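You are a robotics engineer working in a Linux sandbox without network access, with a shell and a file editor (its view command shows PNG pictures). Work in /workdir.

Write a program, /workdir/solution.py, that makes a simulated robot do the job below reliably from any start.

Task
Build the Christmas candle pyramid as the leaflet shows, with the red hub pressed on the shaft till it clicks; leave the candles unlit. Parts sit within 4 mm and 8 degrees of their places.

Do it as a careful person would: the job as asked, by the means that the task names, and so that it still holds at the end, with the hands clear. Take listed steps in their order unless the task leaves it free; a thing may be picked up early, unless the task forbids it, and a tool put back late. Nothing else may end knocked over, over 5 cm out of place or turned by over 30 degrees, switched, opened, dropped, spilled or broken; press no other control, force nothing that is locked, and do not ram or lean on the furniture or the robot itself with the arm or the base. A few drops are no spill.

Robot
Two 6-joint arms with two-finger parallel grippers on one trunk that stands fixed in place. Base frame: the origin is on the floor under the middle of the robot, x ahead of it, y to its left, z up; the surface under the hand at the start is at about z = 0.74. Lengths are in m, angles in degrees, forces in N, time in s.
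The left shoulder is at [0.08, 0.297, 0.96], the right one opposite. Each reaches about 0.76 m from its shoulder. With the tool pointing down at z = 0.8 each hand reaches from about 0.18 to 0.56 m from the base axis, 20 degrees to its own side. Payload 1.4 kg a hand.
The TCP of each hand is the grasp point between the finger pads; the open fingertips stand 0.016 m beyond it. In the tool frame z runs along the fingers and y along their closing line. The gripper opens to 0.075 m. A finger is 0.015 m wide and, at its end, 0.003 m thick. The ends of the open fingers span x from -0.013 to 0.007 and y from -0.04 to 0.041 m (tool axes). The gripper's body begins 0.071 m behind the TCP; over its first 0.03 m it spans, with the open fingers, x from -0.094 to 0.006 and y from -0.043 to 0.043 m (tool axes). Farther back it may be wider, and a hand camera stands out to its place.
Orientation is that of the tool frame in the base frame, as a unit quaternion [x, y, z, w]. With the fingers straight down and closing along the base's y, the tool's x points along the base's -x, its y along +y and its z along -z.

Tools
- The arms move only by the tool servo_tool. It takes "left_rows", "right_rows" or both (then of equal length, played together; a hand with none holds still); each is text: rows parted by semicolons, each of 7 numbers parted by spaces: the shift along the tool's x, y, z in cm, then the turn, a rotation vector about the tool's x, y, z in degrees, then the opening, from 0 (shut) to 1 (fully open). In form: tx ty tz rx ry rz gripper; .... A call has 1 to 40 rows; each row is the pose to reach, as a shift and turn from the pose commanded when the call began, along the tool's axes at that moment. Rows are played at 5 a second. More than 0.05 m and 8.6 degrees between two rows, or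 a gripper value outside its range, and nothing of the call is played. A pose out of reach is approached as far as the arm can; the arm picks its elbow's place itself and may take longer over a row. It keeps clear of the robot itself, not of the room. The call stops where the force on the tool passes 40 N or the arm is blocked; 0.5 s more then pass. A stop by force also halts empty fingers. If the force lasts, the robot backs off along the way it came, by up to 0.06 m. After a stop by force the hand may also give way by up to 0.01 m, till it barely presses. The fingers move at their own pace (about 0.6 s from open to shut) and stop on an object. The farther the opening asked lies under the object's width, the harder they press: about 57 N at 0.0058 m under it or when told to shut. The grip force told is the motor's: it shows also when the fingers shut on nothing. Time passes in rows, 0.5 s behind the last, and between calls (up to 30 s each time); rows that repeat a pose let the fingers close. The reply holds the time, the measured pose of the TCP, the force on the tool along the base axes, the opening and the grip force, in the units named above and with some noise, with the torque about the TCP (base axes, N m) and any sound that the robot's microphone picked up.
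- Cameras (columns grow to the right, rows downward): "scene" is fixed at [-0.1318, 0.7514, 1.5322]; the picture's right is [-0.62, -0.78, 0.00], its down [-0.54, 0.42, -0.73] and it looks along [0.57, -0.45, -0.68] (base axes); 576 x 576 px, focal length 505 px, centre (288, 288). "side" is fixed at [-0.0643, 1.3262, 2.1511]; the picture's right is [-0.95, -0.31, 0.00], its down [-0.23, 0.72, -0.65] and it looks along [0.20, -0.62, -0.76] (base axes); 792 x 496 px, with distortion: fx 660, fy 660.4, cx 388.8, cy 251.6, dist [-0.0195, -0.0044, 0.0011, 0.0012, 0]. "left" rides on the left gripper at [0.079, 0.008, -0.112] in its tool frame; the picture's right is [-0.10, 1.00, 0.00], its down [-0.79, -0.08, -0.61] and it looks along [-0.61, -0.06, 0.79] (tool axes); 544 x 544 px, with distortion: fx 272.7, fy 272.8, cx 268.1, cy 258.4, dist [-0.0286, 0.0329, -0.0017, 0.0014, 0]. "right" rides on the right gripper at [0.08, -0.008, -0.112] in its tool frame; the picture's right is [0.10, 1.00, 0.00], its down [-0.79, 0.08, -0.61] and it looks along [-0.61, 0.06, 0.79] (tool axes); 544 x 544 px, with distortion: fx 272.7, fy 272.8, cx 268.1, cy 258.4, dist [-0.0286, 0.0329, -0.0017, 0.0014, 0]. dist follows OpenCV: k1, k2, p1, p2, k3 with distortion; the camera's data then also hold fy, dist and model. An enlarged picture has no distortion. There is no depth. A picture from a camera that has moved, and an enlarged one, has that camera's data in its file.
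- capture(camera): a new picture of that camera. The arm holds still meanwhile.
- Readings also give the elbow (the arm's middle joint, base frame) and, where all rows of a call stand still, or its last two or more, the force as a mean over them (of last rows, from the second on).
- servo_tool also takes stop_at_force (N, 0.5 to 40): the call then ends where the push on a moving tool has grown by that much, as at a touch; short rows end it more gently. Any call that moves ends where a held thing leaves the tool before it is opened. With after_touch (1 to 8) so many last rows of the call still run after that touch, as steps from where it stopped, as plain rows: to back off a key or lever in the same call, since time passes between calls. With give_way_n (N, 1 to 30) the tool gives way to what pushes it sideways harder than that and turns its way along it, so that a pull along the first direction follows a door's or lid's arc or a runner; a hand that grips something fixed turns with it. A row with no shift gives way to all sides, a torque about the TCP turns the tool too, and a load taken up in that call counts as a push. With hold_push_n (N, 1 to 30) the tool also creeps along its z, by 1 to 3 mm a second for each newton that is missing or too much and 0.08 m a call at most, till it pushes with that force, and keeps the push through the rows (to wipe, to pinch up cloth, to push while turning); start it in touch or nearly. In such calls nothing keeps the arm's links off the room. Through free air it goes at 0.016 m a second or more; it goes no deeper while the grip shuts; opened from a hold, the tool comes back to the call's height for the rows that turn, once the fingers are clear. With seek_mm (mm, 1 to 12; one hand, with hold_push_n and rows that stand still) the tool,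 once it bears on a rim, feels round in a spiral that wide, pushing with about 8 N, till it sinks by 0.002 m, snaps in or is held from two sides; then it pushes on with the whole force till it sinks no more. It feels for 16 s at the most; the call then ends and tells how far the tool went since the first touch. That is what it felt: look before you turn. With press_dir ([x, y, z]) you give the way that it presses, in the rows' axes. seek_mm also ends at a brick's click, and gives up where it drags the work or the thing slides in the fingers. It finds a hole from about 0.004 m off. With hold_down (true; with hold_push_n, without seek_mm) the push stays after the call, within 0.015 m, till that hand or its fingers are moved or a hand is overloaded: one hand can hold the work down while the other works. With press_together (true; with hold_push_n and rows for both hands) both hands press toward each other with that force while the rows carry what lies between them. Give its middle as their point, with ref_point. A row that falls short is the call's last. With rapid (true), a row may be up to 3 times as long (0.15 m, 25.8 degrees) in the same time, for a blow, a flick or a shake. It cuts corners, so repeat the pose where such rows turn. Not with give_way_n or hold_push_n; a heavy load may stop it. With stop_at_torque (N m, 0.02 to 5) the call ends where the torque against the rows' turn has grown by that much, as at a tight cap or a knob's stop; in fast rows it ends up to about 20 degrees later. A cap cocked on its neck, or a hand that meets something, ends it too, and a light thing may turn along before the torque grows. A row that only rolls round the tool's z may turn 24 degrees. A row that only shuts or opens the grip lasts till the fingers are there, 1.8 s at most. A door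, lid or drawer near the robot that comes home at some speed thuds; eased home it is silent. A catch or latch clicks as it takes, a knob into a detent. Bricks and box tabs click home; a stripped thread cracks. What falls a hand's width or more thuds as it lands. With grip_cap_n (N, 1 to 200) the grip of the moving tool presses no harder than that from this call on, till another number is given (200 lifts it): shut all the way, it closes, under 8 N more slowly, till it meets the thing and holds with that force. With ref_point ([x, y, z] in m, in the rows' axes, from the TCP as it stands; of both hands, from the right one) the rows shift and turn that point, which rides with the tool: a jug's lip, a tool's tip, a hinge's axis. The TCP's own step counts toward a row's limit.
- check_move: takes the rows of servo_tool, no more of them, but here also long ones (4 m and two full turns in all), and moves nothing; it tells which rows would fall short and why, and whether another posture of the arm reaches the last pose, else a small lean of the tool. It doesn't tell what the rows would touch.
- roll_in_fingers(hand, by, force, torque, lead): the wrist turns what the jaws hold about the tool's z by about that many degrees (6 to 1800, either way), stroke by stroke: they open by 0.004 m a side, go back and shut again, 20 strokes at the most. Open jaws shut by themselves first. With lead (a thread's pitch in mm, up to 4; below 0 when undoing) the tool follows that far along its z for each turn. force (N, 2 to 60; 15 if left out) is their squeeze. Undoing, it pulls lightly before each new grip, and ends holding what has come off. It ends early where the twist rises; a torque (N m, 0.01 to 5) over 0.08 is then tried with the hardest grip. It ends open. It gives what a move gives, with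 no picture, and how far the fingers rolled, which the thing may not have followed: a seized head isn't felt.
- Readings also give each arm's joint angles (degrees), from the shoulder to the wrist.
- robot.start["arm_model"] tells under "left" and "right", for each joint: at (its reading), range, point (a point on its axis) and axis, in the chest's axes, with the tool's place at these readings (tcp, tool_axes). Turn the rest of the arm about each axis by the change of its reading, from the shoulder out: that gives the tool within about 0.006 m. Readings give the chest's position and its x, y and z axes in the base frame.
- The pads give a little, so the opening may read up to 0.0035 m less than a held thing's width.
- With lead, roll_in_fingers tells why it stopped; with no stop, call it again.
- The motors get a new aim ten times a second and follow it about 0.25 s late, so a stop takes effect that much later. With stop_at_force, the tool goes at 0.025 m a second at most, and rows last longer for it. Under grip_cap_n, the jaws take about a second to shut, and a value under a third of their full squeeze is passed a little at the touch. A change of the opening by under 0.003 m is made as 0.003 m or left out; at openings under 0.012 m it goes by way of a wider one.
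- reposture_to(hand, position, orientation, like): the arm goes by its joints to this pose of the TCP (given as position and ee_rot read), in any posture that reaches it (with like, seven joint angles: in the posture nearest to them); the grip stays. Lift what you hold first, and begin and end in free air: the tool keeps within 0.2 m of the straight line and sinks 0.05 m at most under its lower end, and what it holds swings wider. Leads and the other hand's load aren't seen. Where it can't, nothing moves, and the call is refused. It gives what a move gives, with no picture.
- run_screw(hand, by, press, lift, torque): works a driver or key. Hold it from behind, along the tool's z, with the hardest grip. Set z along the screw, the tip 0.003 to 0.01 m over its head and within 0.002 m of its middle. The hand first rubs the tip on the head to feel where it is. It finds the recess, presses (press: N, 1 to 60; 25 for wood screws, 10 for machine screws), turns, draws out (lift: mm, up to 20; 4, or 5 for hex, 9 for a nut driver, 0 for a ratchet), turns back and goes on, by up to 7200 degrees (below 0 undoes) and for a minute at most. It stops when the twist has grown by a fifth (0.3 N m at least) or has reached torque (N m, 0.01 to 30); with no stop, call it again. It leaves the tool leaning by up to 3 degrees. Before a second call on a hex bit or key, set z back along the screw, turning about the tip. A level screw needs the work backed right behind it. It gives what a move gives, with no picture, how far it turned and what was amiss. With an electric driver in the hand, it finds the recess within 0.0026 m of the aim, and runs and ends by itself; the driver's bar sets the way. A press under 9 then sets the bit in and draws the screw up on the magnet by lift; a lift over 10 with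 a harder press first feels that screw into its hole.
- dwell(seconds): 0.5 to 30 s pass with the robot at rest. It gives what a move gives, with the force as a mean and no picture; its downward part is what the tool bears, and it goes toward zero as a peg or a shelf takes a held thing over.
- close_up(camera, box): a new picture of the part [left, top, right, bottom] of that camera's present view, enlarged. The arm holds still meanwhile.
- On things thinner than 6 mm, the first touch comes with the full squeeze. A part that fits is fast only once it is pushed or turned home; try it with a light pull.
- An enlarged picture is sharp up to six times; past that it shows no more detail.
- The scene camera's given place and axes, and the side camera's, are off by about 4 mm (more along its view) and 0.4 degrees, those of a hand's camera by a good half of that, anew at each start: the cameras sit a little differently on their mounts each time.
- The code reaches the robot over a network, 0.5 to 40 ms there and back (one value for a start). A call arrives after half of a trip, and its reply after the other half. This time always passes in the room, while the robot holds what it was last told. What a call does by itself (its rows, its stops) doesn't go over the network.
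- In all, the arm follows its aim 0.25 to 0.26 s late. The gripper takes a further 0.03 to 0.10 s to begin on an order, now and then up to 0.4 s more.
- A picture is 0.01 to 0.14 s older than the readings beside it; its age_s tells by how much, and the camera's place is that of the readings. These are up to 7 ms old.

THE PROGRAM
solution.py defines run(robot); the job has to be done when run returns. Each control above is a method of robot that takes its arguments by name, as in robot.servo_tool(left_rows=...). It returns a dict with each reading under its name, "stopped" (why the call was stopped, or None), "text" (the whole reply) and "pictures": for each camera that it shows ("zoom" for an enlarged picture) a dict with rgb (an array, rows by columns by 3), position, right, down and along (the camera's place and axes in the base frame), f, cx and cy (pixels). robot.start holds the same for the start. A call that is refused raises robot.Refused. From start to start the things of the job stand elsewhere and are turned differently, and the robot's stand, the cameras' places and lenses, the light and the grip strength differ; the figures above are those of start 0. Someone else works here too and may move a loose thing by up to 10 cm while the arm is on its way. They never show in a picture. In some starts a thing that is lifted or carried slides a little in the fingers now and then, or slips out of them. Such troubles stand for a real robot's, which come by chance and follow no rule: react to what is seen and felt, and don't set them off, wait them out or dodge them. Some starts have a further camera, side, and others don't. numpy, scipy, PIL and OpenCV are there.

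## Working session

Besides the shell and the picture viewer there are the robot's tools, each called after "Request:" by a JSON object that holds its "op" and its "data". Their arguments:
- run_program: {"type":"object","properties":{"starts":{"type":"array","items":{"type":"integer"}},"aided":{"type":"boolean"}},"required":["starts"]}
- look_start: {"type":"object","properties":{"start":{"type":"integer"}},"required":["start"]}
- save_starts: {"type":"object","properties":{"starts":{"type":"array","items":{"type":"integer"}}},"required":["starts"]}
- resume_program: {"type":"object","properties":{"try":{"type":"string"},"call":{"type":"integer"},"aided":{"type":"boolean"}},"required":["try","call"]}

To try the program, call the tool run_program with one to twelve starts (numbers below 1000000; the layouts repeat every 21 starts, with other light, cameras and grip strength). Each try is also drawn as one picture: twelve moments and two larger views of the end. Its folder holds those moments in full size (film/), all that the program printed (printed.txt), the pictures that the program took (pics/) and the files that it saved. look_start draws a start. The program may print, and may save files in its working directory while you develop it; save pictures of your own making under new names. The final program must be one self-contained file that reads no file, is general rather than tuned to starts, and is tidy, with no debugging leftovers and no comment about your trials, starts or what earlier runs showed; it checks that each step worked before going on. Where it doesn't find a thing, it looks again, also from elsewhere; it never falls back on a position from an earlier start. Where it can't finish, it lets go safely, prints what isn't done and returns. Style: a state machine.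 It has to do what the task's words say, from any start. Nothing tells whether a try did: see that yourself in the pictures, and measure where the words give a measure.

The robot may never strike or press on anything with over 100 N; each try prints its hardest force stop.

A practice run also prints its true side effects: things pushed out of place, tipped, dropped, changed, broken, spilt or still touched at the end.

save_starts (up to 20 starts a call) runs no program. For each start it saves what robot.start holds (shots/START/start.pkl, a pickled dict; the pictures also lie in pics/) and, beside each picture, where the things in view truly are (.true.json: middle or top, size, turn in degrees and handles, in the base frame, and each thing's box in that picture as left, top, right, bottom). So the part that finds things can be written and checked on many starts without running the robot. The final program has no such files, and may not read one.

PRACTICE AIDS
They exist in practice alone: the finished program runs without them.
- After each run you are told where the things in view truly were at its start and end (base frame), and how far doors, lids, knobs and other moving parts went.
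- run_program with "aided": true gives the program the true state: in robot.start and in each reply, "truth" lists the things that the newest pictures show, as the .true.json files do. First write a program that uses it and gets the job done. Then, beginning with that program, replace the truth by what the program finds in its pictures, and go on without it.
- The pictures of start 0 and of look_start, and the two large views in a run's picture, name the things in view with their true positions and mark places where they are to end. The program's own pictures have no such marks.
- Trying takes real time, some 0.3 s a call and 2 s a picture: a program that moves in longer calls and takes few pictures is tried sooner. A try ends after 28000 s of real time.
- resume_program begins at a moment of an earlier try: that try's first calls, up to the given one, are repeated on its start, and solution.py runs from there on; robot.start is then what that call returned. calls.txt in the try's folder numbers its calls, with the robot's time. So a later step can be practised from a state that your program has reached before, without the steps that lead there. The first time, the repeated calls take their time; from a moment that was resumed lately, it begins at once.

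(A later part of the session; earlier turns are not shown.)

```bash
cd /workdir && cat src/g_plan.py src/h_world.py
```

```text
# ---------------------------------------------------------------------------------------------
# Planning: clearance from the room, the kit and the other arm; ways between postures.
# ---------------------------------------------------------------------------------------------

TABLE_TOP = -9 * MM
TRAY_BOX = vec((-212, -380, -9), (130, 380, 0)) * MM
ROOM = np.concatenate([[TRAY_BOX], vec(
    ((-265, -600, -60), (220, 600, -9)),       # table
    ((-310, -999, -99), (400, -570, 999)),     # armoire
    ((-999, 580, -99), (400, 999, 999)),       # left wall
    ((128, -450, 55), (400, 450, 105)),        # ledge under the leaflets
    ((155, -450, 55), (400, 450, 190)),        # leaflets
    ((170, -999, 190), (400, 999, 999)),
    ((30, -520, 497), (400, 520, 999)),        # shelf
    ((-110, 415, -9), (110, 600, 35)),         # cloths
    ((-230, -560, -9), (100, -392, 28))) * MM])
TRUNK = vec([(-0.4, -0.44, 0.84), (0.185, 0.44, 0.905)])


def box_distance(points, boxes):
    """From points (..., 3) to the nearest of some boxes, each given by two corners."""
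    nearest = np.full(points.shape[:-1], 1.0)
    low, high = points.reshape(-1, 3).min(0) - 0.08, points.reshape(-1, 3).max(0) + 0.08
    for start, end in boxes[(boxes[:, 0] < high).all(1) & (boxes[:, 1] > low).all(1)]:
        out = np.maximum(start - points, points - end)
        nearest = np.minimum(nearest, norm(np.maximum(out, 0)) + np.minimum(out.max(-1), 0))
    return nearest


def hand_distance(arm, points, opening):
    """How far points, given in the tool's axes, lie from the fingers; the body counts as 3 mm larger."""
    folded = points.copy()
    folded[..., 1] = np.abs(points[..., 1]) - opening / 2
    body = np.minimum(arm.hand.shape.distance(points), arm.stalk.shape.distance(points - np.float32(arm.stalk.local[:3, 3])))
    return np.minimum(arm.fingers[0].shape.distance(folded), body - 3 * MM)


def hand_points(arm, opening, which):
    """The hand's skin or corners, in the tool's axes."""
    places = [np.zeros(3), arm.stalk.local[:3, 3], EY * opening / 2, -EY * opening / 2]
    return np.vstack([getattr(frame.shape, which) + place for frame, place in zip(arm.solids(), places)])


class Space:
    """What an arm has to keep clear of."""

    def __init__(self, arm, solids, other=None):
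        self.arm = arm
        self.balls = None if other is None else other.balls_at(other.q)
        solids = list(solids) + (other.solids() if other else [])
        cloud = np.vstack([apply(solid.T, solid.shape.skin) for solid in solids])
        self.cloud = np.float32(cloud[(cloud[:, 2] > 0.5 * MM) | (box_distance(cloud, ROOM[:1]) > 0.5 * MM)])
        self.coarse = thinned(self.cloud[self.cloud[:, 2] > 30 * MM], 15 * MM)

    def clearance(self, q, opening, load=None):
        """The least gap in each posture, up to FAR. load is a shape and its pose in the hand."""
        q = np.reshape(q, (-1, 6))
        return np.concatenate([self.gaps(q[k:k + 12], opening, load) for k in range(0, len(q), 12)] + [np.zeros(0)])

    def gaps(self, q, opening, load):
        arm = self.arm
        T, balls = arm.pose_at(q), arm.balls_at(q)
        corners = hand_points(arm, opening, 'corners')
        if load:
            corners = np.vstack([corners, apply(load[1], load[0].corners)])
        corners = apply(T, corners)
        gaps = [box_distance(corners, ROOM).min(1), (box_distance(balls, ROOM) - LINK_RADII).min(1),
                box_distance(apply(inv(arm.stand), corners), TRUNK).min(1) - 5 * MM,
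                (box_distance(apply(inv(arm.stand), balls[:, 5:]), TRUNK) - LINK_RADII[5:]).min(1)]
        if len(self.coarse):
            squares = (balls ** 2).sum(-1)[..., None] - 2 * balls @ self.coarse.T + (self.coarse ** 2).sum(1)
            gaps.append((np.sqrt(np.maximum(squares.min(2), 0)) - LINK_RADII).min(1) - 10 * MM)
        if self.balls is not None:
            gaps.append((norm(balls[:, :, None] - self.balls) - LINK_RADII[:, None] - LINK_RADII).min((1, 2)) - 15 * MM)
            gaps.append((norm(corners[:, :, None] - self.balls[3:]) - LINK_RADII[3:]).min((1, 2)) - 15 * MM)
        low, high = corners.min((0, 1)) - FAR, corners.max((0, 1)) + FAR
        near = self.cloud[((self.cloud > low) & (self.cloud < high)).all(1)]
        if len(near):
            gaps.append(hand_distance(arm, apply(np.float32(inv(T)), near), opening).min(1))
            if load:
                gaps.append(load[0].distance(apply(np.float32(inv(T @ load[1])), near)).min(1) - 2 * MM)
        return np.minimum(np.min(gaps, 0), FAR - 3 * MM)

    def way(self, start, goal, opening, load=None):
        """Postures that lead from start to goal, found by growing a tree from each; None if there are none.
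        The longer the search takes, the less room it asks for."""
        arm, rng, ends = self.arm, np.random.default_rng(0), np.array([start, goal])
        at_ends = np.minimum(self.clearance(ends, opening, load), 14 * MM) - 1.5 * MM

        def marks(q):
            return apply(arm.pose_at(q), vec((0, 0, 0), (0.09, 0, -0.12), (-0.04, 0, -0.2)))

        def apart(a, b):
            return norm(marks(a) - marks(b)).max(-1) + 0.06 * np.abs(a - b).max(-1)

        def advance(a, b, margin):
            """b if the straight way to it is free, or else a posture well short of what is in the way."""
            q = a + (b - a) * np.linspace(0, 1, 3 + int(apart(a, b) / (12 * MM)))[:, None]
            need = np.minimum(margin, (at_ends + apart(q[:, None], ends) / 8).min(1))
            for k in range(1, len(q), 6):
                tight = self.clearance(q[k:k + 6], opening, load) < need[k:k + 6]
                if tight.any():
                    return q[int((k + tight.argmax() - 1) * 0.7)]
            return b

        def grow(tree, target, margin):
            branch = tree[apart(np.array([branch[-1] for branch in tree]), target).argmin()]
            reached = advance(branch[-1], target, margin)
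            if reached is target or apart(reached, branch[-1]) > 10 * MM:
                tree.append(branch + [reached])
                return tree[-1]
            return branch

        def targets(end):
            """Postures around an end and, in turn, ones that are drawn back from the work."""
            yield end
            for size in itertools.cycle((0.04, 0.1, 0.06, 0.15)):
                T = arm.pose_at(end)
                step = (rng.normal(0, 0.5, 3) * (1, 1, 0) + EZ * rng.random() - T[:3, 2] * rng.random()) * size
                near = shifted(T, step)
                q = start + (goal - start) * rng.uniform(-0.1, 1.1) + rng.normal(0, 0.2, 6)
                q[1:3] += rng.uniform(-1, 0), rng.uniform(-0.4, 0.7)
                yield from (q for q, room in map(arm.angles, (near, arm.pose_at(q))) if room > 0.02)

        trees, sources = [[[start]], [[goal]]], [targets(start), targets(goal)]
        for k, margin in enumerate(np.repeat(vec(14, 8, 4, 1.5) * MM, (40, 60, 80, 150))):
            own = grow(trees[k % 2], next(sources[k % 2]), margin)
            other = grow(trees[1 - k % 2], own[-1], margin)
            if other[-1] is own[-1]:
                path = (own + other[-2::-1])[::-1 if k % 2 else 1]
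                way = [0]
                while way[-1] < len(path) - 1:
                    way.append(next((i for i in range(len(path) - 1, way[-1] + 1, -1)
                                     if advance(path[way[-1]], path[i], max(margin, 8 * MM)) is path[i]), way[-1] + 1))
                return np.array(path)[way[1:]]
        return None


# ---------------------------------------------------------------------------------------------
# The parts: how each may be held, and what is known of where it is.
# ---------------------------------------------------------------------------------------------

SPIN = 10 * DEG
SIGHT = ry(-16 * DEG) @ EZ
TILTS = np.concatenate([np.arange(-165, 0, 15), np.arange(0, 60, 6), np.arange(60, 181, 15)]) * DEG
HOLDERS = {'turntable': [(45, -319, 1)], 'cross': [(45, -192, 0)],
           'pillar': [(-88, -138 - 46 * k, 2) for k in range(4)], 'candle': [(-162, -55 - 48 * k, 0) for k in range(4)],
           'paddle': [(x, y, 7.5) for x in (-140, -4) for y in (170, 245, 320)]}
WHOLE_KIT = vec(-0.33, -0.41), vec(0.14, 0.48)
STATIONS = {'left': [((-0.05, 0.03), (0, 0), 0), ((-0.19, 0.12), (0, 0.2), -0.6), ((-0.18, 0.32), (0, -0.1), 0.6),
                     ((0.02, 0.28), (0.2, 0), 0), ((-0.08, 0.2), (0.5, 0), 0), ((-0.2, 0.25), (0, 0.5), -1.2),
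                     ((-0.19, -0.05), (0, -0.2), 0)],
            'right': [((-0.19, -0.3), (0, 0), 0), ((-0.17, -0.1), (0, 0), 0.6), ((0, -0.12), (0.3, 0), 0),
                      ((0, -0.3), (0.2, 0), -0.6), ((-0.14, -0.22), (0.4, 0.3), 0)]}


class Kind:
    """count: how many the kit has. rolls: the turns about x at which it may rest.
    period: the turn about z that leaves it as good as before. A hold is a spot, its width, how far it lies beyond
    the TCP, a turn of the closing line about x, and how much less it is liked than the best. In mm and degrees."""

    def __init__(self, name, shape, count, rolls, period, holds):
        self.name, self.shape, self.count, self.holds = name, shape, count, holds
        self.rolls, self.period = vec(*rolls) * DEG, period * DEG
        self.tries = 80 if name in ('snowman', 'paddle') else 12 * count + 12
        self.round = self.period < 1.5 * SPIN
        self.spins = pose(rotation=rz(np.arange(1 if shape.flat else 36) * SPIN))
        self.likes = self.spins[::round(self.period / SPIN)]

    def prepare(self, arm):
        """Lists the poses of the hand, in the part's frame, in which only the pads meet the part."""
        grasps = []
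        for (spot, width, depth, roll, cost), tilt in itertools.product(self.holds, TILTS):
            for flip in (0, math.pi) if self.shape.flat else (0,):
                axes = rx(roll * DEG) @ tool_axes(0, tilt, flip)
                G = self.spins @ pose(vec(*spot) * MM - axes @ vec(-2.5 - 0.2 * (9 - depth), 0, depth) * MM, axes)
                points = apply(inv(G[:9:2]), self.shape.skin)
                if min(hand_distance(arm, points, (width + extra) * MM).min() for extra in (4, 12)) > 0.5 * MM:
                    grasps.append((G, np.full(len(G), width * MM), np.full(len(G), cost * MM)))
        self.grasps, self.widths, self.costs = (np.concatenate(column) for column in zip(*grasps))


def make_kinds():
    def along(*holds):
        return [((0, 0, z), width, depth, 0, cost) for z, width, depth, cost in holds]

    stem = [((x, 0, 18.3), 10.3 + 3.5 * askew, depth, roll, 2.5 * askew + cost)
            for x, depth, cost in ((22, 7, 0), (36, 7, 1), (8, 11, 3), (20, 11, 1), (33, 11, 2), (46, 11, 2.5))
            for roll in range(0, 180, 15) for askew in [abs(math.sin(2 * roll * DEG)) ** 0.7]]
    return {kind.name: kind for kind in (
        Kind('base', base_shape(), 1, [0], 90, []),
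        Kind('candle', candle_shape(), 4, [0, 0, 90], 10, along((56, 14, 6, 0), (38, 14, 8, 0.5), (22, 14, 6, 1))),
        Kind('pillar', pillar_shape(), 4, [0, 0, 90], 10, along((119, 16, 5, 0), (68, 15, 6, 0), (17, 16, 5, 1))),
        Kind('tree', tree_shape(), 2, [0, 103], 10, along((34, 24, 9, 0.5), (20, 30, 7, 0), (47, 18, 10, 1))),
        Kind('hub', hub_shape(), 1, [0, 0, 90, 140], 60, along((29, 14.4, 8, 0), (10, 57.4, 7, 2))),
        Kind('cross', cross_shape(), 1, [0, 0, 170], 90, along((18, 27.4, 9, 0), (20, 27.4, 9, 0.5), (21, 27.4, 10, 1))),
        Kind('turntable', turntable_shape(), 1, [0, 0, 12, 109], 10,
             along((140, 8, 3, 0), (100, 8, 3, 0), (65, 8, 3, 0), (170, 5, 6, 3))),
        Kind('snowman', snowman_shape(), 1, [0, 94], 360, along((44, 22, 7, 0), (19, 28, 7, 1))),
        Kind('paddle', paddle_shape(), 6, np.arange(5, 360, 15), 360, stem))}


class Thing(Frame):
    """A part. Its covariance is in its parent's axes. For the snowman, facing gathers what tells its spin."""

    def __init__(self, kind):
        super().__init__(pose(), None, kind.shape)
        self.kind, self.seat, self.known, self.failures = kind, None, False, 0
        self.covariance, self.facing = spread(1.5, 1.5), np.zeros(len(SPINS))

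    def attach(self, parent, covariance):
        super().attach(parent)
        self.covariance = covariance


class Seat:
    """A place of the leaflet, in the frame of the part that carries it, how far a part sinks into it,
    and how much of that it may be short when it is let go."""

    def __init__(self, carrier, local, depth, slack=1.5 * MM):
        self.carrier, self.local, self.depth, self.slack = carrier, local, depth, slack

    @property
    def T(self):
        return self.carrier.T @ self.local

    def goal(self, thing):
        """The thing's pose in the seat that needs the least turn from its present one."""
        yaw, period = yaw_of(inv(self.T) @ thing.T), thing.kind.period
        return self.T @ pose(rotation=rz(yaw if thing.kind.round else round(yaw / period) * period))

    def miss(self, thing):
        return gap(thing.T, self.goal(thing))


class World:
    def __init__(self, robot):
        self.kinds = make_kinds()
        self.tray = Frame(pose(), None, tray_shape())
        self.arms = [Arm(robot, 'left'), Arm(robot, 'right')]
        self.parts = [Thing(kind) for kind in self.kinds.values() for _ in range(kind.count)]
        self.unseen = Frame(pose(), None, Shape(grain=12).box(-120, 130, -390, 0, 180, 185).done())
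        self.rng = np.random.default_rng(0)
        for kind in self.kinds.values():
            if kind.holds:
                kind.prepare(self.arms[0])

    @property
    def things(self):
        return [part for part in self.parts if part.known]

    def named(self, name):
        return [part for part in self.parts if part.kind.name == name]

    def other(self, arm):
        return self.arms[arm is self.arms[0]]

    def holder(self, thing):
        return next((arm for arm in self.arms if arm.held is thing), None)

    def riders(self, carrier):
        return [thing for thing in self.things if carrier in thing.chain()]

    def hands(self):
        return [solid for arm in self.arms for solid in arm.solids()]

    def solids(self):
        return [self.tray] + self.things + self.hands()

    def space(self, arm, skip=(), alone=False):
        """Till the tall turntable has been found, the hands stay above it wherever it may be."""
        skip = list(skip) + self.riders(arm.hand) + (self.riders(self.other(arm).hand) if alone else [])
        return Space(arm, [self.tray] + [thing for thing in self.things if thing not in skip]
                     + [self.unseen] * (not self.things), None if alone else self.other(arm))

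    # ----- looking

    def fit(self, arms, views, loose, reaches):
        """Corrects the hands' poses by the tray, and the loose things (each with how far it may have moved) with them."""
        free = {arm.hand: arm.doubt() for arm in arms} | {thing: thing.covariance + noise for thing, noise in loose.items()}
        fit = Fit(views, [self.tray] + list(loose), self.solids(), free, reaches)
        for arm in arms:
            arm.learn(fit.spread(arm.hand))
        for thing in loose:
            thing.covariance = fit.spread(thing)
        fit.views = views
        return fit

    def look(self, arms, loose, spot, radius, reaches, wide=2):
        """Enlarged pictures of a spot from each arm, and whole ones from so many of them."""
        return self.fit(arms, [arm.snap() for arm in arms[:wide]] + [arm.snap(spot, radius) for arm in arms], loose, reaches)

    def locate(self, arm):
        """Finds the tray in one picture without a close guess. Returns whether it did."""
        view, best = arm.snap(), (0.62, None)
        view.gain = None
        Fit([view], arm.fingers, arm.solids(), {arm.camera: spread(2.5, 0.2)}, (6, 3, 1.5))
        arm.stalk.local = pose(arm.camera.local[:3, 3])
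        for camera in camera_guesses(view, [self.tray]):
            arm.hand.local = camera @ inv(arm.camera.local)
            share, count = Fit([view], [self.tray], self.solids(), {arm.hand: spread(15, 2)}, (12, 8, 5, 2.5)).support()
            if count > 150 and share > best[0]:
                best = share, arm.hand.local
        found = best[1]
        if found is not None:
            arm.anchor = shifted(arm.anchor, (found - arm.true_pose(arm.state))[:3, 3] * (1, 1, 0))
            arm.doubt()
            arm.hand.local = found
            arm.learn(spread(3, 0.5))
            arm.gain = view.balance(self.tray)
            self.fit([arm], [view], {}, (5, 2.5, 1.5))
        arm.moved_to(arm.reading)
        return found is not None

    def find_tray(self, arm):
        self.park(self.other(arm))
        for x, y in itertools.product((-0.13, -0.19, -0.07), (0, -0.07, 0.07)):
            self.travel(arm, self.vantage(arm, vec(x, y + (0.08 if arm.side == 'left' else -0.15), 0), 0.42, vec(0.3, 0, -1)))
            if self.locate(arm):
                return
        raise Blocked('the tray is not in sight')

    def tour(self, arm, stations, distance):
        """Views from above each station: a spot, the slant of the sight and the hand's spin."""
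        views = []
        self.park(self.other(arm))
        for spot, slant, spin in stations:
            with contextlib.suppress(NoWay):
                self.travel(arm, self.vantage(arm, vec(*spot, 0), distance, vec(*slant, -1), spin))
                fit = self.look([arm], {}, vec(*spot, 0), distance / 2, (14, 7, 3.5, 1.5))
                if fit.support()[0] > 0.45:
                    views += [view.keep(self.hands() + [arm.held for arm in self.arms if arm.held]) for view in fit.views]
        return views

    def find(self, views, low, high, hints=()):
        """Looks in a box for the parts that aren't known, first in the tray's holders and at hints (a kind and a pose)."""
        hints = [*hints, *((self.kinds[name], pose(vec(*spot) * MM)) for name in HOLDERS for spot in HOLDERS[name])]
        evidence = Evidence([view for view in views if view.dist is not None], low, high)
        for thing in self.things:
            evidence.explain(thing)
        for kind in self.kinds.values():
            missing = [part for part in self.named(kind.name) if not part.known]
            if missing:
                solids = [thing for thing in self.things if not any(part in thing.chain() for part in missing)]
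                guesses = [(1, T) for hint, T in hints if hint is kind] + evidence.guesses(kind.shape, kind.rolls, self.rng)
                for part, frame in zip(missing, detect(kind, len(missing), views, guesses, [self.tray] + solids)):
                    self.adopt(part, frame.T)
                    evidence.explain(part)
                    log('   found', kind.name, '%.2f' % frame.share, part.T[:3, 3] * 1000, 'tilt %.0f yaw %.0f' % (math.acos(min(1, part.T[2, 2])) / DEG, yaw_of(part.T) / DEG))

    def adopt(self, part, T):
        """Of the poses that look alike, takes the one nearest to the last. The base lies flat on the tray."""
        likes = T @ pose(rotation=rz(np.arange(part.shape.symmetry) * 2 * math.pi / part.shape.symmetry))
        T = min(likes, key=lambda like: norm(gap(part.T, like)[3:]))
        part.known, part.parent, part.local, part.covariance = True, None, T, spread(1.5, 1.5)
        if not part.kind.holds:
            part.local, part.covariance = pose(T[:3, 3] * (1, 1, 0), rz(yaw_of(T))), spread((1.5, 1.5, 0.1), (0.05, 0.05, 1))

    # ----- going places

    def travel(self, arm, q, opening=None):
        """Takes the arm, with what it holds, to a posture by a free way."""
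        way = self.space(arm).way(arm.q, q, max(arm.width, opening or 0), arm.load())
        if way is None:
            raise NoWay('no free way')
        if opening is not None:
            arm.grip = opening / FULL_OPENING
        arm.droop = np.zeros(3)
        arm.follow([q for q in way for _ in range(2)][:-1], 30 * MM)

    def first_free(self, arm, q, margin, wish=None):
        space = self.space(arm)
        for some in np.array_split(q, 1 + len(q) // 12):
            for posture in some[space.clearance(some, arm.width, arm.load()) > margin]:
                if wish is None or wish(posture):
                    return posture
        raise NoWay('no free place for the hand')

    def park(self, arm):
        """Takes the arm out of the other's way."""
        side = np.sign(arm.root[1])
        q, room = arm.angles(arm.stand @ pose([(0.24, side * y, z) for z in (1.02, 1.06) for y in (0.38, 0.33, 0.28, 0.24, 0.2)],
                                              tool_axes(0, 8 * DEG)))
        q = self.first_free(arm, q[room > 0], 15 * MM)
        if np.abs(q - arm.q).max() > 10 * DEG:
            self.travel(arm, q)

    def outlooks(self, arm, spot, distance):
        """Postures in which the hand's camera sees a spot above the fingers, their sights, spins and costs."""
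        bearing = math.atan2(*(spot - arm.footing()[:3, 3])[1::-1])
        headings, leans, spins, stretch = (grid.ravel() for grid in np.meshgrid(
            bearing + np.arange(-60, 61, 20) * DEG, np.arange(-20, 71, 10) * DEG, np.arange(-90, 91, 30) * DEG, (1, 1.25, 1.6)))
        axes = tool_axes(headings, leans, spins)
        sight = axes @ SIGHT
        q, room = arm.angles(pose(spot - sight * distance * stretch[:, None] - axes @ arm.camera.local[:3, 3], axes))
        cost = stretch + 0.1 * np.abs(q[:, 4]) + 0.02 / np.maximum(room, 1e-3)
        return [column[room > 0.05] for column in (q, sight, spins, cost)]

    def vantage(self, arm, spot, distance, toward=-EZ, spin=0.0):
        """A free posture from which the hand's camera sees a spot, looking about that way."""
        q, sight, spins, cost = self.outlooks(arm, spot, distance)
        return self.first_free(arm, q[np.argsort(cost + norm(sight - unit(toward)) + 0.2 * np.abs(spins - spin))[:240]], 15 * MM)

    def watch(self, worker, points, skip):
        """Brings the other hand's camera to see some points across the worker's line of sight. Returns the arms that see."""
        arm, spot = self.other(worker), points.mean(0)
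        q, sight, spins, cost = self.outlooks(arm, spot, 0.27)
        across = np.abs(sight @ unit(spot - worker.camera.T[:3, 3]))
        solids = [solid for solid in self.things + worker.solids() if solid not in skip]

        def clear_view(posture):
            eye = apply(arm.pose_at(posture), arm.camera.local[:3, 3])
            rays = eye + (points - eye) * np.linspace(0, 1, 20)[:, None, None]
            hidden = (norm(rays[..., None, :] - worker.balls_at(worker.q)) < LINK_RADII).any((0, 2))
            for solid in solids:
                back = inv(solid.T)
                hidden |= solid.shape.hides(apply(back, eye), apply(back, points), 0.5 * MM)
            return hidden.mean() < 0.25

        try:
            order = np.argsort(0.6 * cost + 2 * across ** 2 + np.abs(sight[:, 2] + 0.6) + 0.05 * np.abs(spins))
            self.travel(arm, self.first_free(arm, q[order[:400]], 16 * MM, clear_view))
        except NoWay:
            return [worker]
        return [worker, arm]
```

```bash
cd /workdir && cat src/i_grips.py src/j_hands.py
```

```text
# ---------------------------------------------------------------------------------------------
# Choosing grips: which hand takes a part how, and whether it has to be handed over on the way.
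# Scores are lengths, about the room that a grip leaves; 0 or less means that it won't do.
# ---------------------------------------------------------------------------------------------

BACK_OFF = 35 * MM
TAKE_GAP, LEAVE_GAP = 16 * MM, 9 * MM
GOOD = 4.5 * MM
SCORE = operator.attrgetter('score')
Grip = collections.namedtuple('Grip', 'arm G width opening score index')
Route = collections.namedtuple('Route', 'score thing grips posture turn')
NO_ROUTE = Route(0, None, [], None, 0)


def softened(scores):
    """Keeps poor scores in their order and above 0."""
    return 0.7 * MM * np.logaddexp(0, scores / (0.7 * MM))


def rate(space, T, openings, lift, watch=None, least=1.5 * MM):
    """Scores hand poses by reach and clearance, there, backed off and lifted. The camera should see watch."""
    arm = space.arm
    q, room = arm.angles(np.array([T, T @ pose((0, 0, -BACK_OFF)), shifted(T, EZ * lift)]))
    room, lean = room.min(0), np.arccos(np.clip(-T[:, 2, 2], -1, 1))
    fine = room > 0.04
    if watch is not None:
        seen = apply(inv(T @ arm.camera.local), watch)
        fine &= (np.abs(seen[:, :2]) < 0.8 * seen[:, 2:]).all(1)
    clear = np.where(fine, 9 * MM, least)
    for opening, stage in itertools.product(np.unique(openings[fine]), q):
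        i = np.flatnonzero((openings == opening) & (clear > least))
        clear[i] = np.minimum(clear[i], space.clearance(stage[i], opening))
    comfort = 4 * np.minimum(room / 0.25, 1) - 5 * np.maximum(lean - 45 * DEG, 0) - 2 * np.abs(q[0, :, 4]) ** 2
    return np.where(clear > least, softened(clear + comfort * MM), 0)


def both(a, b):
    return np.where(np.minimum(a, b) > 0, np.minimum(a, b) * 0.8 + (a + b) * 0.1, 0)


def less(scores, costs):
    return np.where(scores > 0, softened(scores - costs), 0)


def buried(world, thing):
    """Whether lifting the thing would lift another."""
    skins = [apply(other.T, other.shape.skin) for other in world.things if other is not thing and other not in thing.chain()]
    points = apply(inv(shifted(np.array([thing.T] * 3), np.outer((10, 18, 26), EZ) * MM)), np.vstack(skins))
    return thing.shape.distance(points).min() < -0.5 * MM


def grip_of(arm, kind, scores, i, gap=TAKE_GAP):
    return Grip(arm, kind.grasps[i], kind.widths[i], kind.widths[i] + gap, scores[i], i)


def sample_grips(arm, kind, scores, count, rng, gap=TAKE_GAP):
    """Some varied grips, the better ones the likelier."""
    scores = less(scores, kind.costs)
    order = np.argsort(-(scores / (1.5 * MM) + rng.gumbel(size=len(scores))))
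    return [grip_of(arm, kind, scores, i, gap) for i in order[scores[order] > 0][:count]]


class Meetings:
    """Finds postures in which one hand can take a thing from the other."""

    def __init__(self, world, thing):
        self.world, self.thing = world, thing
        self.spaces = {arm: world.space(arm, [thing], alone=True) for arm in world.arms}
        self.offers = {}
        for arm in world.arms:
            side = np.sign(arm.root[1])
            axes = tool_axes(*(grid.ravel() * DEG for grid in np.meshgrid(
                -side * np.arange(-30, 121, 30), np.arange(0, 101, 20), np.arange(-120, 121, 30))))
            spots = vec(*[(x, y, z) for x in (0.34, 0.42) for y in (-0.06, 0.06) for z in (0.89, 0.99)])
            T = (arm.stand @ pose(spots[:, None], axes)).reshape(-1, 4, 4)
            q, room = arm.angles(T)
            self.offers[arm] = T[room > 0.15], q[room > 0.15], room[room > 0.15]

    def apart(self, a, b):
        """The gap between the hands, the second on its way in."""
        points = hand_points(a.arm, a.width + LEAVE_GAP, 'skin')
        ways = [inv(b.G @ pose((0, 0, -b_back))) @ a.G @ pose((0, 0, -a_back))
                for a_back, b_back in ((0, 0), (0.015, 0), (0, 0.015), (BACK_OFF, 0), (0, BACK_OFF))]
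        return hand_distance(b.arm, apply(np.float32(ways), np.float32(points)), b.opening).min()

    def find(self, a, b):
        """The score and the posture of the giver, for the giver's grip a and the taker's b."""
        apart = self.apart(a, b)
        if apart < 5 * MM:
            return 0, None
        T, q, room = self.offers[a.arm]
        taker = T @ inv(a.G) @ b.G
        r, other_room = b.arm.angles(np.array([taker, taker @ pose((0, 0, -BACK_OFF))]))
        room = np.minimum(room, other_room.min(0))
        merit = np.minimum(room, 0.3) - 0.1 * (q[:, 4] ** 2 + r[0, :, 4] ** 2) - 0.5 * T[:, 2, 3] - 0.05 * (T[:, 2, 2] + taker[:, 2, 2])
        order = np.argsort(-merit)
        order = order[room[order] > 0.1][:36]
        for i in np.array_split(order, 3) if len(order) else ():
            mine, theirs = a.arm.balls_at(q[i]), b.arm.balls_at(r[0, i])
            clear = np.min([
                self.spaces[a.arm].clearance(q[i], a.width + LEAVE_GAP, (self.thing.shape, inv(a.G))),
                self.spaces[b.arm].clearance(r[0, i], b.opening),
                self.spaces[b.arm].clearance(r[1, i], b.opening),
                (norm(mine[:, :, None] - theirs[:, None]) - LINK_RADII[:, None] - LINK_RADII).min((1, 2), initial=1) - 25 * MM], 0)
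            if (clear > 13 * MM).any():
                best = i[np.argmax(clear > 13 * MM)]
                return min(apart - 2 * MM, 9 * MM) + 4 * MM * min(room[best] / 0.25, 1), q[best]
        return 0, None


class Router:
    """Finds the grips that bring one of some like things into one of some seats.
    The seats come round to the hand if the pivot, which carries them, is first turned.
    In a tight place the fingers open less, and may graze what lies beside the thing."""

    def __init__(self, world, things, seats, pivot, tight=False):
        self.gap, self.least = (LEAVE_GAP, -1.5 * MM) if tight else (TAKE_GAP, 1.5 * MM)
        self.world, self.things, self.seats, self.pivot = world, things, seats, pivot
        self.kind, self.holder = things[0].kind, world.holder(things[0])
        self.taking, self.leaving = functools.cache(self.taking), functools.cache(self.leaving)

    def taking(self, arm, thing):
        """A score for each of the kind's grasps, to pick the thing up."""
        kind, space = self.kind, self.world.space(arm, [thing], alone=True)
        return rate(space, thing.T @ kind.grasps, kind.widths + self.gap, 25 * MM, least=self.least)

    def placing(self, arm, G, widths, turn):
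        """Scores for grasps at each of the seats."""
        before = self.pivot.local
        self.pivot.local = before @ pose(rotation=rz(turn))
        space = self.world.space(arm, self.things if len(self.things) == 1 else [], alone=True)
        scores = np.array([rate(space, seat.T @ G, widths + LEAVE_GAP, seat.depth + 15 * MM, seat.T[:3, 3]) for seat in self.seats])
        self.pivot.local = before
        return less(scores, (1.5 + abs(turn)) * MM if turn else 0)

    def leaving(self, arm, turn):
        """A score for each of the kind's grasps, to put the thing into the best of the seats."""
        kind = self.kind
        alike = self.placing(arm, kind.grasps, kind.widths, turn).max(0).reshape(-1, len(kind.likes), len(kind.spins) // len(kind.likes))
        return np.broadcast_to(alike.max(1, keepdims=True), alike.shape).ravel()

    def seating(self, turn):
        """For the thing in the hand: the best score, its seat and the hand's pose there."""
        G = self.kind.likes @ inv(self.holder.held.local)
        scores = self.placing(self.holder, G, np.full(len(G), self.holder.width), turn)
        k, i = np.unravel_index((scores * self.world.rng.uniform(0.97, 1, scores.shape)).argmax(), scores.shape)
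        return scores[k, i], self.seats[k], self.seats[k].T @ G[i]

    def direct(self, turns):
        """The best route in one hand."""
        if self.holder:
            return max((Route(self.seating(turn)[0], self.holder.held, [], None, turn) for turn in turns), key=SCORE)
        best = NO_ROUTE
        for arm, thing, turn in itertools.product(self.world.arms, self.things, turns):
            if self.taking(arm, thing).any():
                scores = less(both(self.taking(arm, thing), self.leaving(arm, turn)), self.kind.costs)
                i = (scores * self.world.rng.uniform(0.95 if not thing.failures else 0.6, 1, len(scores))).argmax()
                best = max(best, Route(scores[i], thing, [grip_of(arm, self.kind, scores, i, self.gap)], None, turn), key=SCORE)
        return best

    def passing(self, passes, turns):
        """The best route with so many passes from hand to hand. Its posture is the giver's at the first."""
        world, kind, holder, best = self.world, self.kind, self.holder, NO_ROUTE
        for thing, first in itertools.product(self.things, [holder] if holder else world.arms):
            if best.score > GOOD or not (holder or self.taking(first, thing).any()):
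                continue
            meetings, last = Meetings(world, thing), world.other(first) if passes % 2 else first
            ends = np.array([self.leaving(last, turn) for turn in turns])
            givers = ([Grip(first, inv(thing.local), first.width, None, 13 * MM, None)] if holder else
                      sample_grips(first, kind, self.taking(first, thing), 12, world.rng, self.gap))
            takers = sample_grips(last, kind, ends.max(0), 150 if holder and passes == 1 else 16, world.rng)
            middles = sample_grips(world.other(first), kind, np.full(len(kind.grasps), 13 * MM), 150, world.rng)
            known = {}
            for chain in sorted(itertools.product(givers, *[middles] * (passes - 1), takers), key=lambda chain: -min(map(SCORE, chain))):
                score = min(map(SCORE, chain))
                if best.score and score <= best.score + 0.7 * MM:
                    break
                for a, b in zip(chain, chain[1:]):
                    if score > best.score:
                        if (id(a), id(b)) not in known:
                            known[id(a), id(b)] = meetings.find(a, b)
                        score = min(score, known[id(a), id(b)][0])
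                if score > best.score:
                    best = Route(score, thing, chain, known[id(chain[0]), id(chain[1])][1], turns[ends[:, chain[-1].index].argmax()])
        return best

    def best(self, turns):
        """The simplest route that is good, or else the best."""
        best = NO_ROUTE
        for passes, some in itertools.product((0, 1, 2), ([0.0], turns)):
            if len(some) and best.score < GOOD - passes * MM:
                best = max(best, self.passing(passes, some) if passes else self.direct(some), key=SCORE)
        return best


def steering(carrier, turn, shift):
    """The motion that turns a carrier about its upright axis and shifts it."""
    return shifted(turned(pose(), rz(turn), carrier.T[:3, 3]), shift)


def stroke(world, handles, carrier, turn, shift):
    """The handle and the grip on it that take a free hand farthest through such a motion, and the share that they do."""
    best = (0, 0, None, None)
    count = math.ceil(max(abs(turn) / SPIN, norm(shift) / (10 * MM)))
    for handle, arm in itertools.product(handles, [arm for arm in world.arms if not arm.held]):
        if best[:2] > (1, GOOD):
            break
        kind = handle.kind
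        T, costs = handle.T @ kind.grasps, 2 * kind.costs + kind.grasps[:, 2, 3] * 0.05 * np.any(shift)
        scores = rate(world.space(arm, [handle], alone=True), T, kind.widths + TAKE_GAP, 0)
        space = world.space(arm, world.riders(carrier), alone=True)
        for k in range(1, count + 1):
            i = np.flatnonzero(scores > 3 * MM)
            if len(i):
                moved = steering(carrier, turn * k / count, shift * k / count) @ T[i]
                scores[i] = np.minimum(scores[i], rate(space, moved, kind.widths[i] + LEAVE_GAP, 0))
                j = np.argmax(np.where(scores > 3 * MM, scores * world.rng.uniform(0.9, 1, len(scores)) - costs, -1))
                if scores[j] > 3 * MM and (k / count, scores[j] - costs[j]) > best[:2]:
                    best = k / count, scores[j] - costs[j], handle, grip_of(arm, kind, scores, j)
    return best[2], best[3], best[0]


# ---------------------------------------------------------------------------------------------
# Handling: each step is aimed and checked through the hands' cameras.
# ---------------------------------------------------------------------------------------------

HOVER = 5 * MM


class Lost(Exception):
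    """A thing is not where it was believed to be."""


def resting(scale):
    """How a thing may slide and turn on what it lies on."""
    return spread(vec(1, 1, 0.2) * scale, vec(0.15, 0.15, 1) * scale)


def in_hand(thing, scale):
    """How a thing may shift and swing between the pads, in the tool's axes."""
    lever = np.eye(6)
    lever[:3, 3:] = np.cross(thing.local[:3, 3], np.eye(3))
    return lever @ spread(vec(2, 0.5, 2) * scale, vec(1.5, 4, 1.5) * scale) @ lever.T


def play(thing, scale):
    """How a thing may have moved, and each of the parts that carry it."""
    noises = {}
    for part in thing.chain():
        if isinstance(part, Thing):
            if part.parent is None:
                noises[part] = resting(scale) if part.kind.holds else spread(vec(1, 1, 0) * scale, vec(0, 0, 0.6) * scale)
            elif isinstance(part.parent, Thing):
                noises[part] = spread(vec(0.3, 0.3, 0.15) * scale, vec(0.6, 0.6, 2) * scale)
            else:
                noises[part] = in_hand(part, scale / 2)
    return noises


def stirred(T, radius, count):
    """Poses on a level spiral out from T, and T again."""
    return [shifted(T, polar(radius * math.sqrt(k / count), k * 1.1)) for k in range(count + 1)] + [T]


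class Hands:
    def __init__(self, world):
        self.world = world

    def sight(self, eyes, things, scale, reaches, spot=None, wide=2):
        """Measures things, and what carries them. Raises Lost for one that isn't there."""
        loose = {part: noise for thing in things for part, noise in play(thing, scale).items()}
        before = {part: (part.local, part.covariance) for part in loose}
        fit = self.world.look(eyes, loose, *spot or (things[0].middle, things[0].shape.radius * 1.15 + 5 * MM), reaches, wide)
        for thing in things:
            share, count = fit.support(thing)
            if share < 0.42 or count < 20:
                for part in loose:
                    part.local, part.covariance = before[part]
                raise Lost(thing)
        return fit

    def face(self, thing, fit):
        """Finds out which way the snowman faces."""
        if thing.kind.name == 'snowman':
            scores = spin_scores(thing.T, thing.shape.spots, fit.views, self.world.solids())
            thing.facing = respin(thing, thing.facing + scores)
            log('   facing', '%.1f' % thing.facing.max(), '%.1f' % thing.facing[20:-20].max(), 'yaw %.0f' % (yaw_of(thing.T) / DEG))

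    def close_on(self, thing, grip):
        """Goes to just behind the grip's pose, aims, goes in and shuts the fingers."""
        arm = grip.arm
        self.world.travel(arm, arm.angles(thing.T @ grip.G @ pose((0, 0, -BACK_OFF)))[0], grip.opening)
        self.sight([arm], [thing], 2, (9, 5, 2.5, 1.2))
        arm.glide(thing.T @ grip.G @ pose((0, 0, -12 * MM)), 10 * MM)
        for _ in range(4):
            arm.hover(thing.T @ grip.G)
            self.sight([arm], [thing], 0.5, (4, 2, 1.2))
            miss = gap(arm.hand.T, thing.T @ grip.G)[:3] @ arm.hand.T[:3, :3]
            log('   grasp miss', miss * 1000)
            if (np.abs(miss) < vec(2.2, 1.5, 2.2) * MM).all():
                break
        arm.set_grip(0)
        log('   width', arm.width * 1000, grip.width * 1000)
        if not -5 * MM < arm.width - grip.width < 6 * MM:
            arm.set_grip(grip.opening)
            raise Lost(thing)

    def hold(self, arm, thing):
        thing.attach(arm.hand, spread(0.5, 0.5))
        arm.held, thing.seat = thing, None

    def open(self, arm):
        arm.held = None
        arm.set_grip(arm.width + LEAVE_GAP + 2 * MM)

    def back_off(self, arm):
        arm.glide(arm.hand.T @ pose((0, 0, -BACK_OFF)), 8 * MM)

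    def take(self, thing, grip):
        arm = grip.arm
        self.world.park(self.world.other(arm))
        self.close_on(thing, grip)
        self.hold(arm, thing)
        arm.glide(shifted(arm.hand.T, EZ * 25 * MM), 6 * MM)
        self.face(thing, self.sight([arm], [thing], 2, (7, 4, 2, 1.2)))

    def hand_over(self, thing, grip, posture):
        world, taker = self.world, grip.arm
        giver = world.other(taker)
        world.park(taker)
        world.travel(giver, posture)
        self.sight([giver], [thing], 2, (7, 4, 2, 1.2))
        self.close_on(thing, grip)
        self.hold(taker, thing)
        self.open(giver)
        self.back_off(giver)
        self.face(thing, self.sight([taker], [thing], 2, (7, 4, 2, 1.2)))
        world.park(giver)

    def measure(self, eyes, seat, scale, reaches, strain=0.0, wide=1):
        """How far the held thing is off a seat's axis and above its floor."""
        arm, thing = eyes[0], eyes[0].held
        spot = (seat.T[:3, 3] + EZ * seat.depth + thing.middle) / 2, max(50 * MM, 0.85 * thing.shape.radius)
        arm.strain = strain
        try:
            self.sight(eyes, [thing, seat.carrier], scale, reaches, spot, wide)
        finally:
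            arm.strain = 0.0
        miss = seat.miss(thing)
        log('   at', (miss[:3] + EZ * seat.depth) * 1000, miss[3:] / DEG, 'short', arm.shortfall() * 1000, arm.force)
        return norm(miss[:2]), -miss[2]

    def insert(self, eyes, seat):
        """Lines the held thing up over a seat, feels for the hole and lowers the thing into it."""
        arm, thing = eyes[0], eyes[0].held

        def over(height):
            return shifted(seat.goal(thing), EZ * height) @ inv(thing.local)

        for attempt in range(8):
            for _ in range(3):
                arm.hover(over(seat.depth + HOVER))
                if self.measure(eyes, seat, 0.5, (4, 2, 1))[0] < 2.2 * MM:
                    break
            arm.creep([over(seat.depth + MM)] + stirred(over(seat.depth - 3.5 * MM), min(1.5 + attempt / 2, 3) * MM, 6 + 2 * attempt))
            aside, height = self.measure(eyes, seat, 0.6, (4, 2, 1), 0.3)
            stalls = 0
            while height > seat.slack and stalls < 3:
                if height > seat.depth - 1.5 * MM and (aside > 1.1 * MM or stalls):
                    break
                before, push = height, 2 * stalls + 1.5 * (seat.slack < 2 * MM)
                arm.creep(stirred(over(max(height - (4 if stalls else 9) * MM, 0)), MM, 5), push)
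                aside, height = self.measure(eyes, seat, 0.7, (5, 2.5, 1.2), push / 6)
                stalls += height > before - 1.5 * MM
            if height <= seat.slack:
                return
            arm.creep([shifted(arm.hand.T, EZ * (seat.depth + 2 * HOVER - height))])
        raise Blocked('it does not go in')

    def put(self, arm, seats, T):
        """Brings the held thing through some guides into the last of the seats, where the hand's pose will be T."""
        world, thing, seat = self.world, arm.held, seats[-1]
        world.park(world.other(arm))
        mouth = seats[0].T[:3, 3] + EZ * seats[0].depth
        world.travel(arm, arm.angles(shifted(T, mouth + EZ * 15 * MM - seat.T[:3, 3]))[0])
        eyes = world.watch(arm, mouth + np.vstack([with_z(ring(12 * MM, 4), z * MM) for z in (2, 20)]), [thing])
        log('   eyes', len(eyes), [unit(mouth - eye.camera.T[:3, 3]) for eye in eyes], norm(mouth - eyes[-1].camera.T[:3, 3]))
        self.measure(eyes, seats[0], 2, (8, 4, 2, 1.2), wide=2)
        for stage in seats:
            self.insert(eyes, stage)
        self.home(eyes, seat)  # dev
        arm.creep([arm.hand.T])
        thing.attach(seat.carrier, spread(0.8, 1.5))
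        thing.seat = seat
        self.open(arm)
        self.back_off(arm)
        self.face(thing, self.sight(eyes, [thing], 1.5, (5, 2.5, 1.2)))
        off = seat.miss(thing)
        log('   final', off[:3] * 1000, off[3:] / DEG, 'at', thing.local[:3, 3] * 1000)

    def home(self, eyes, seat):  # dev
        pass  # dev

    def steer(self, handle, carrier, grip, turn, shift):
        """Turns and shifts a carrier by a part that sits on it."""
        arm = grip.arm
        self.world.park(self.world.other(arm))
        self.close_on(handle, grip)
        start, parent = arm.hand.T, carrier.parent
        shares = np.linspace(0, 1, 2 + int(max(abs(turn) / (5 * DEG), norm(shift) / (5 * MM))))[1:]
        q = arm.angles(np.array([steering(carrier, turn * share, shift * share) @ start for share in shares]))[0]
        try:
            arm.follow(q, 8 * MM)
        finally:
            motion = arm.hand.T @ inv(start)
            drift = (apply(motion, handle.T[:3, 3]) - handle.T[:3, 3]) * (1, 1, 0)
            T = steering(carrier, yaw_of(motion), drift * (parent is None)) @ carrier.T
            carrier.local = T if parent is None else inv(parent.T) @ T
        log('   steered', yaw_of(motion) / DEG, drift * 1000, arm.force)
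        self.open(arm)
        self.back_off(arm)
        self.sight([arm], [carrier], 3, (12, 7, 3.5, 1.5))
```

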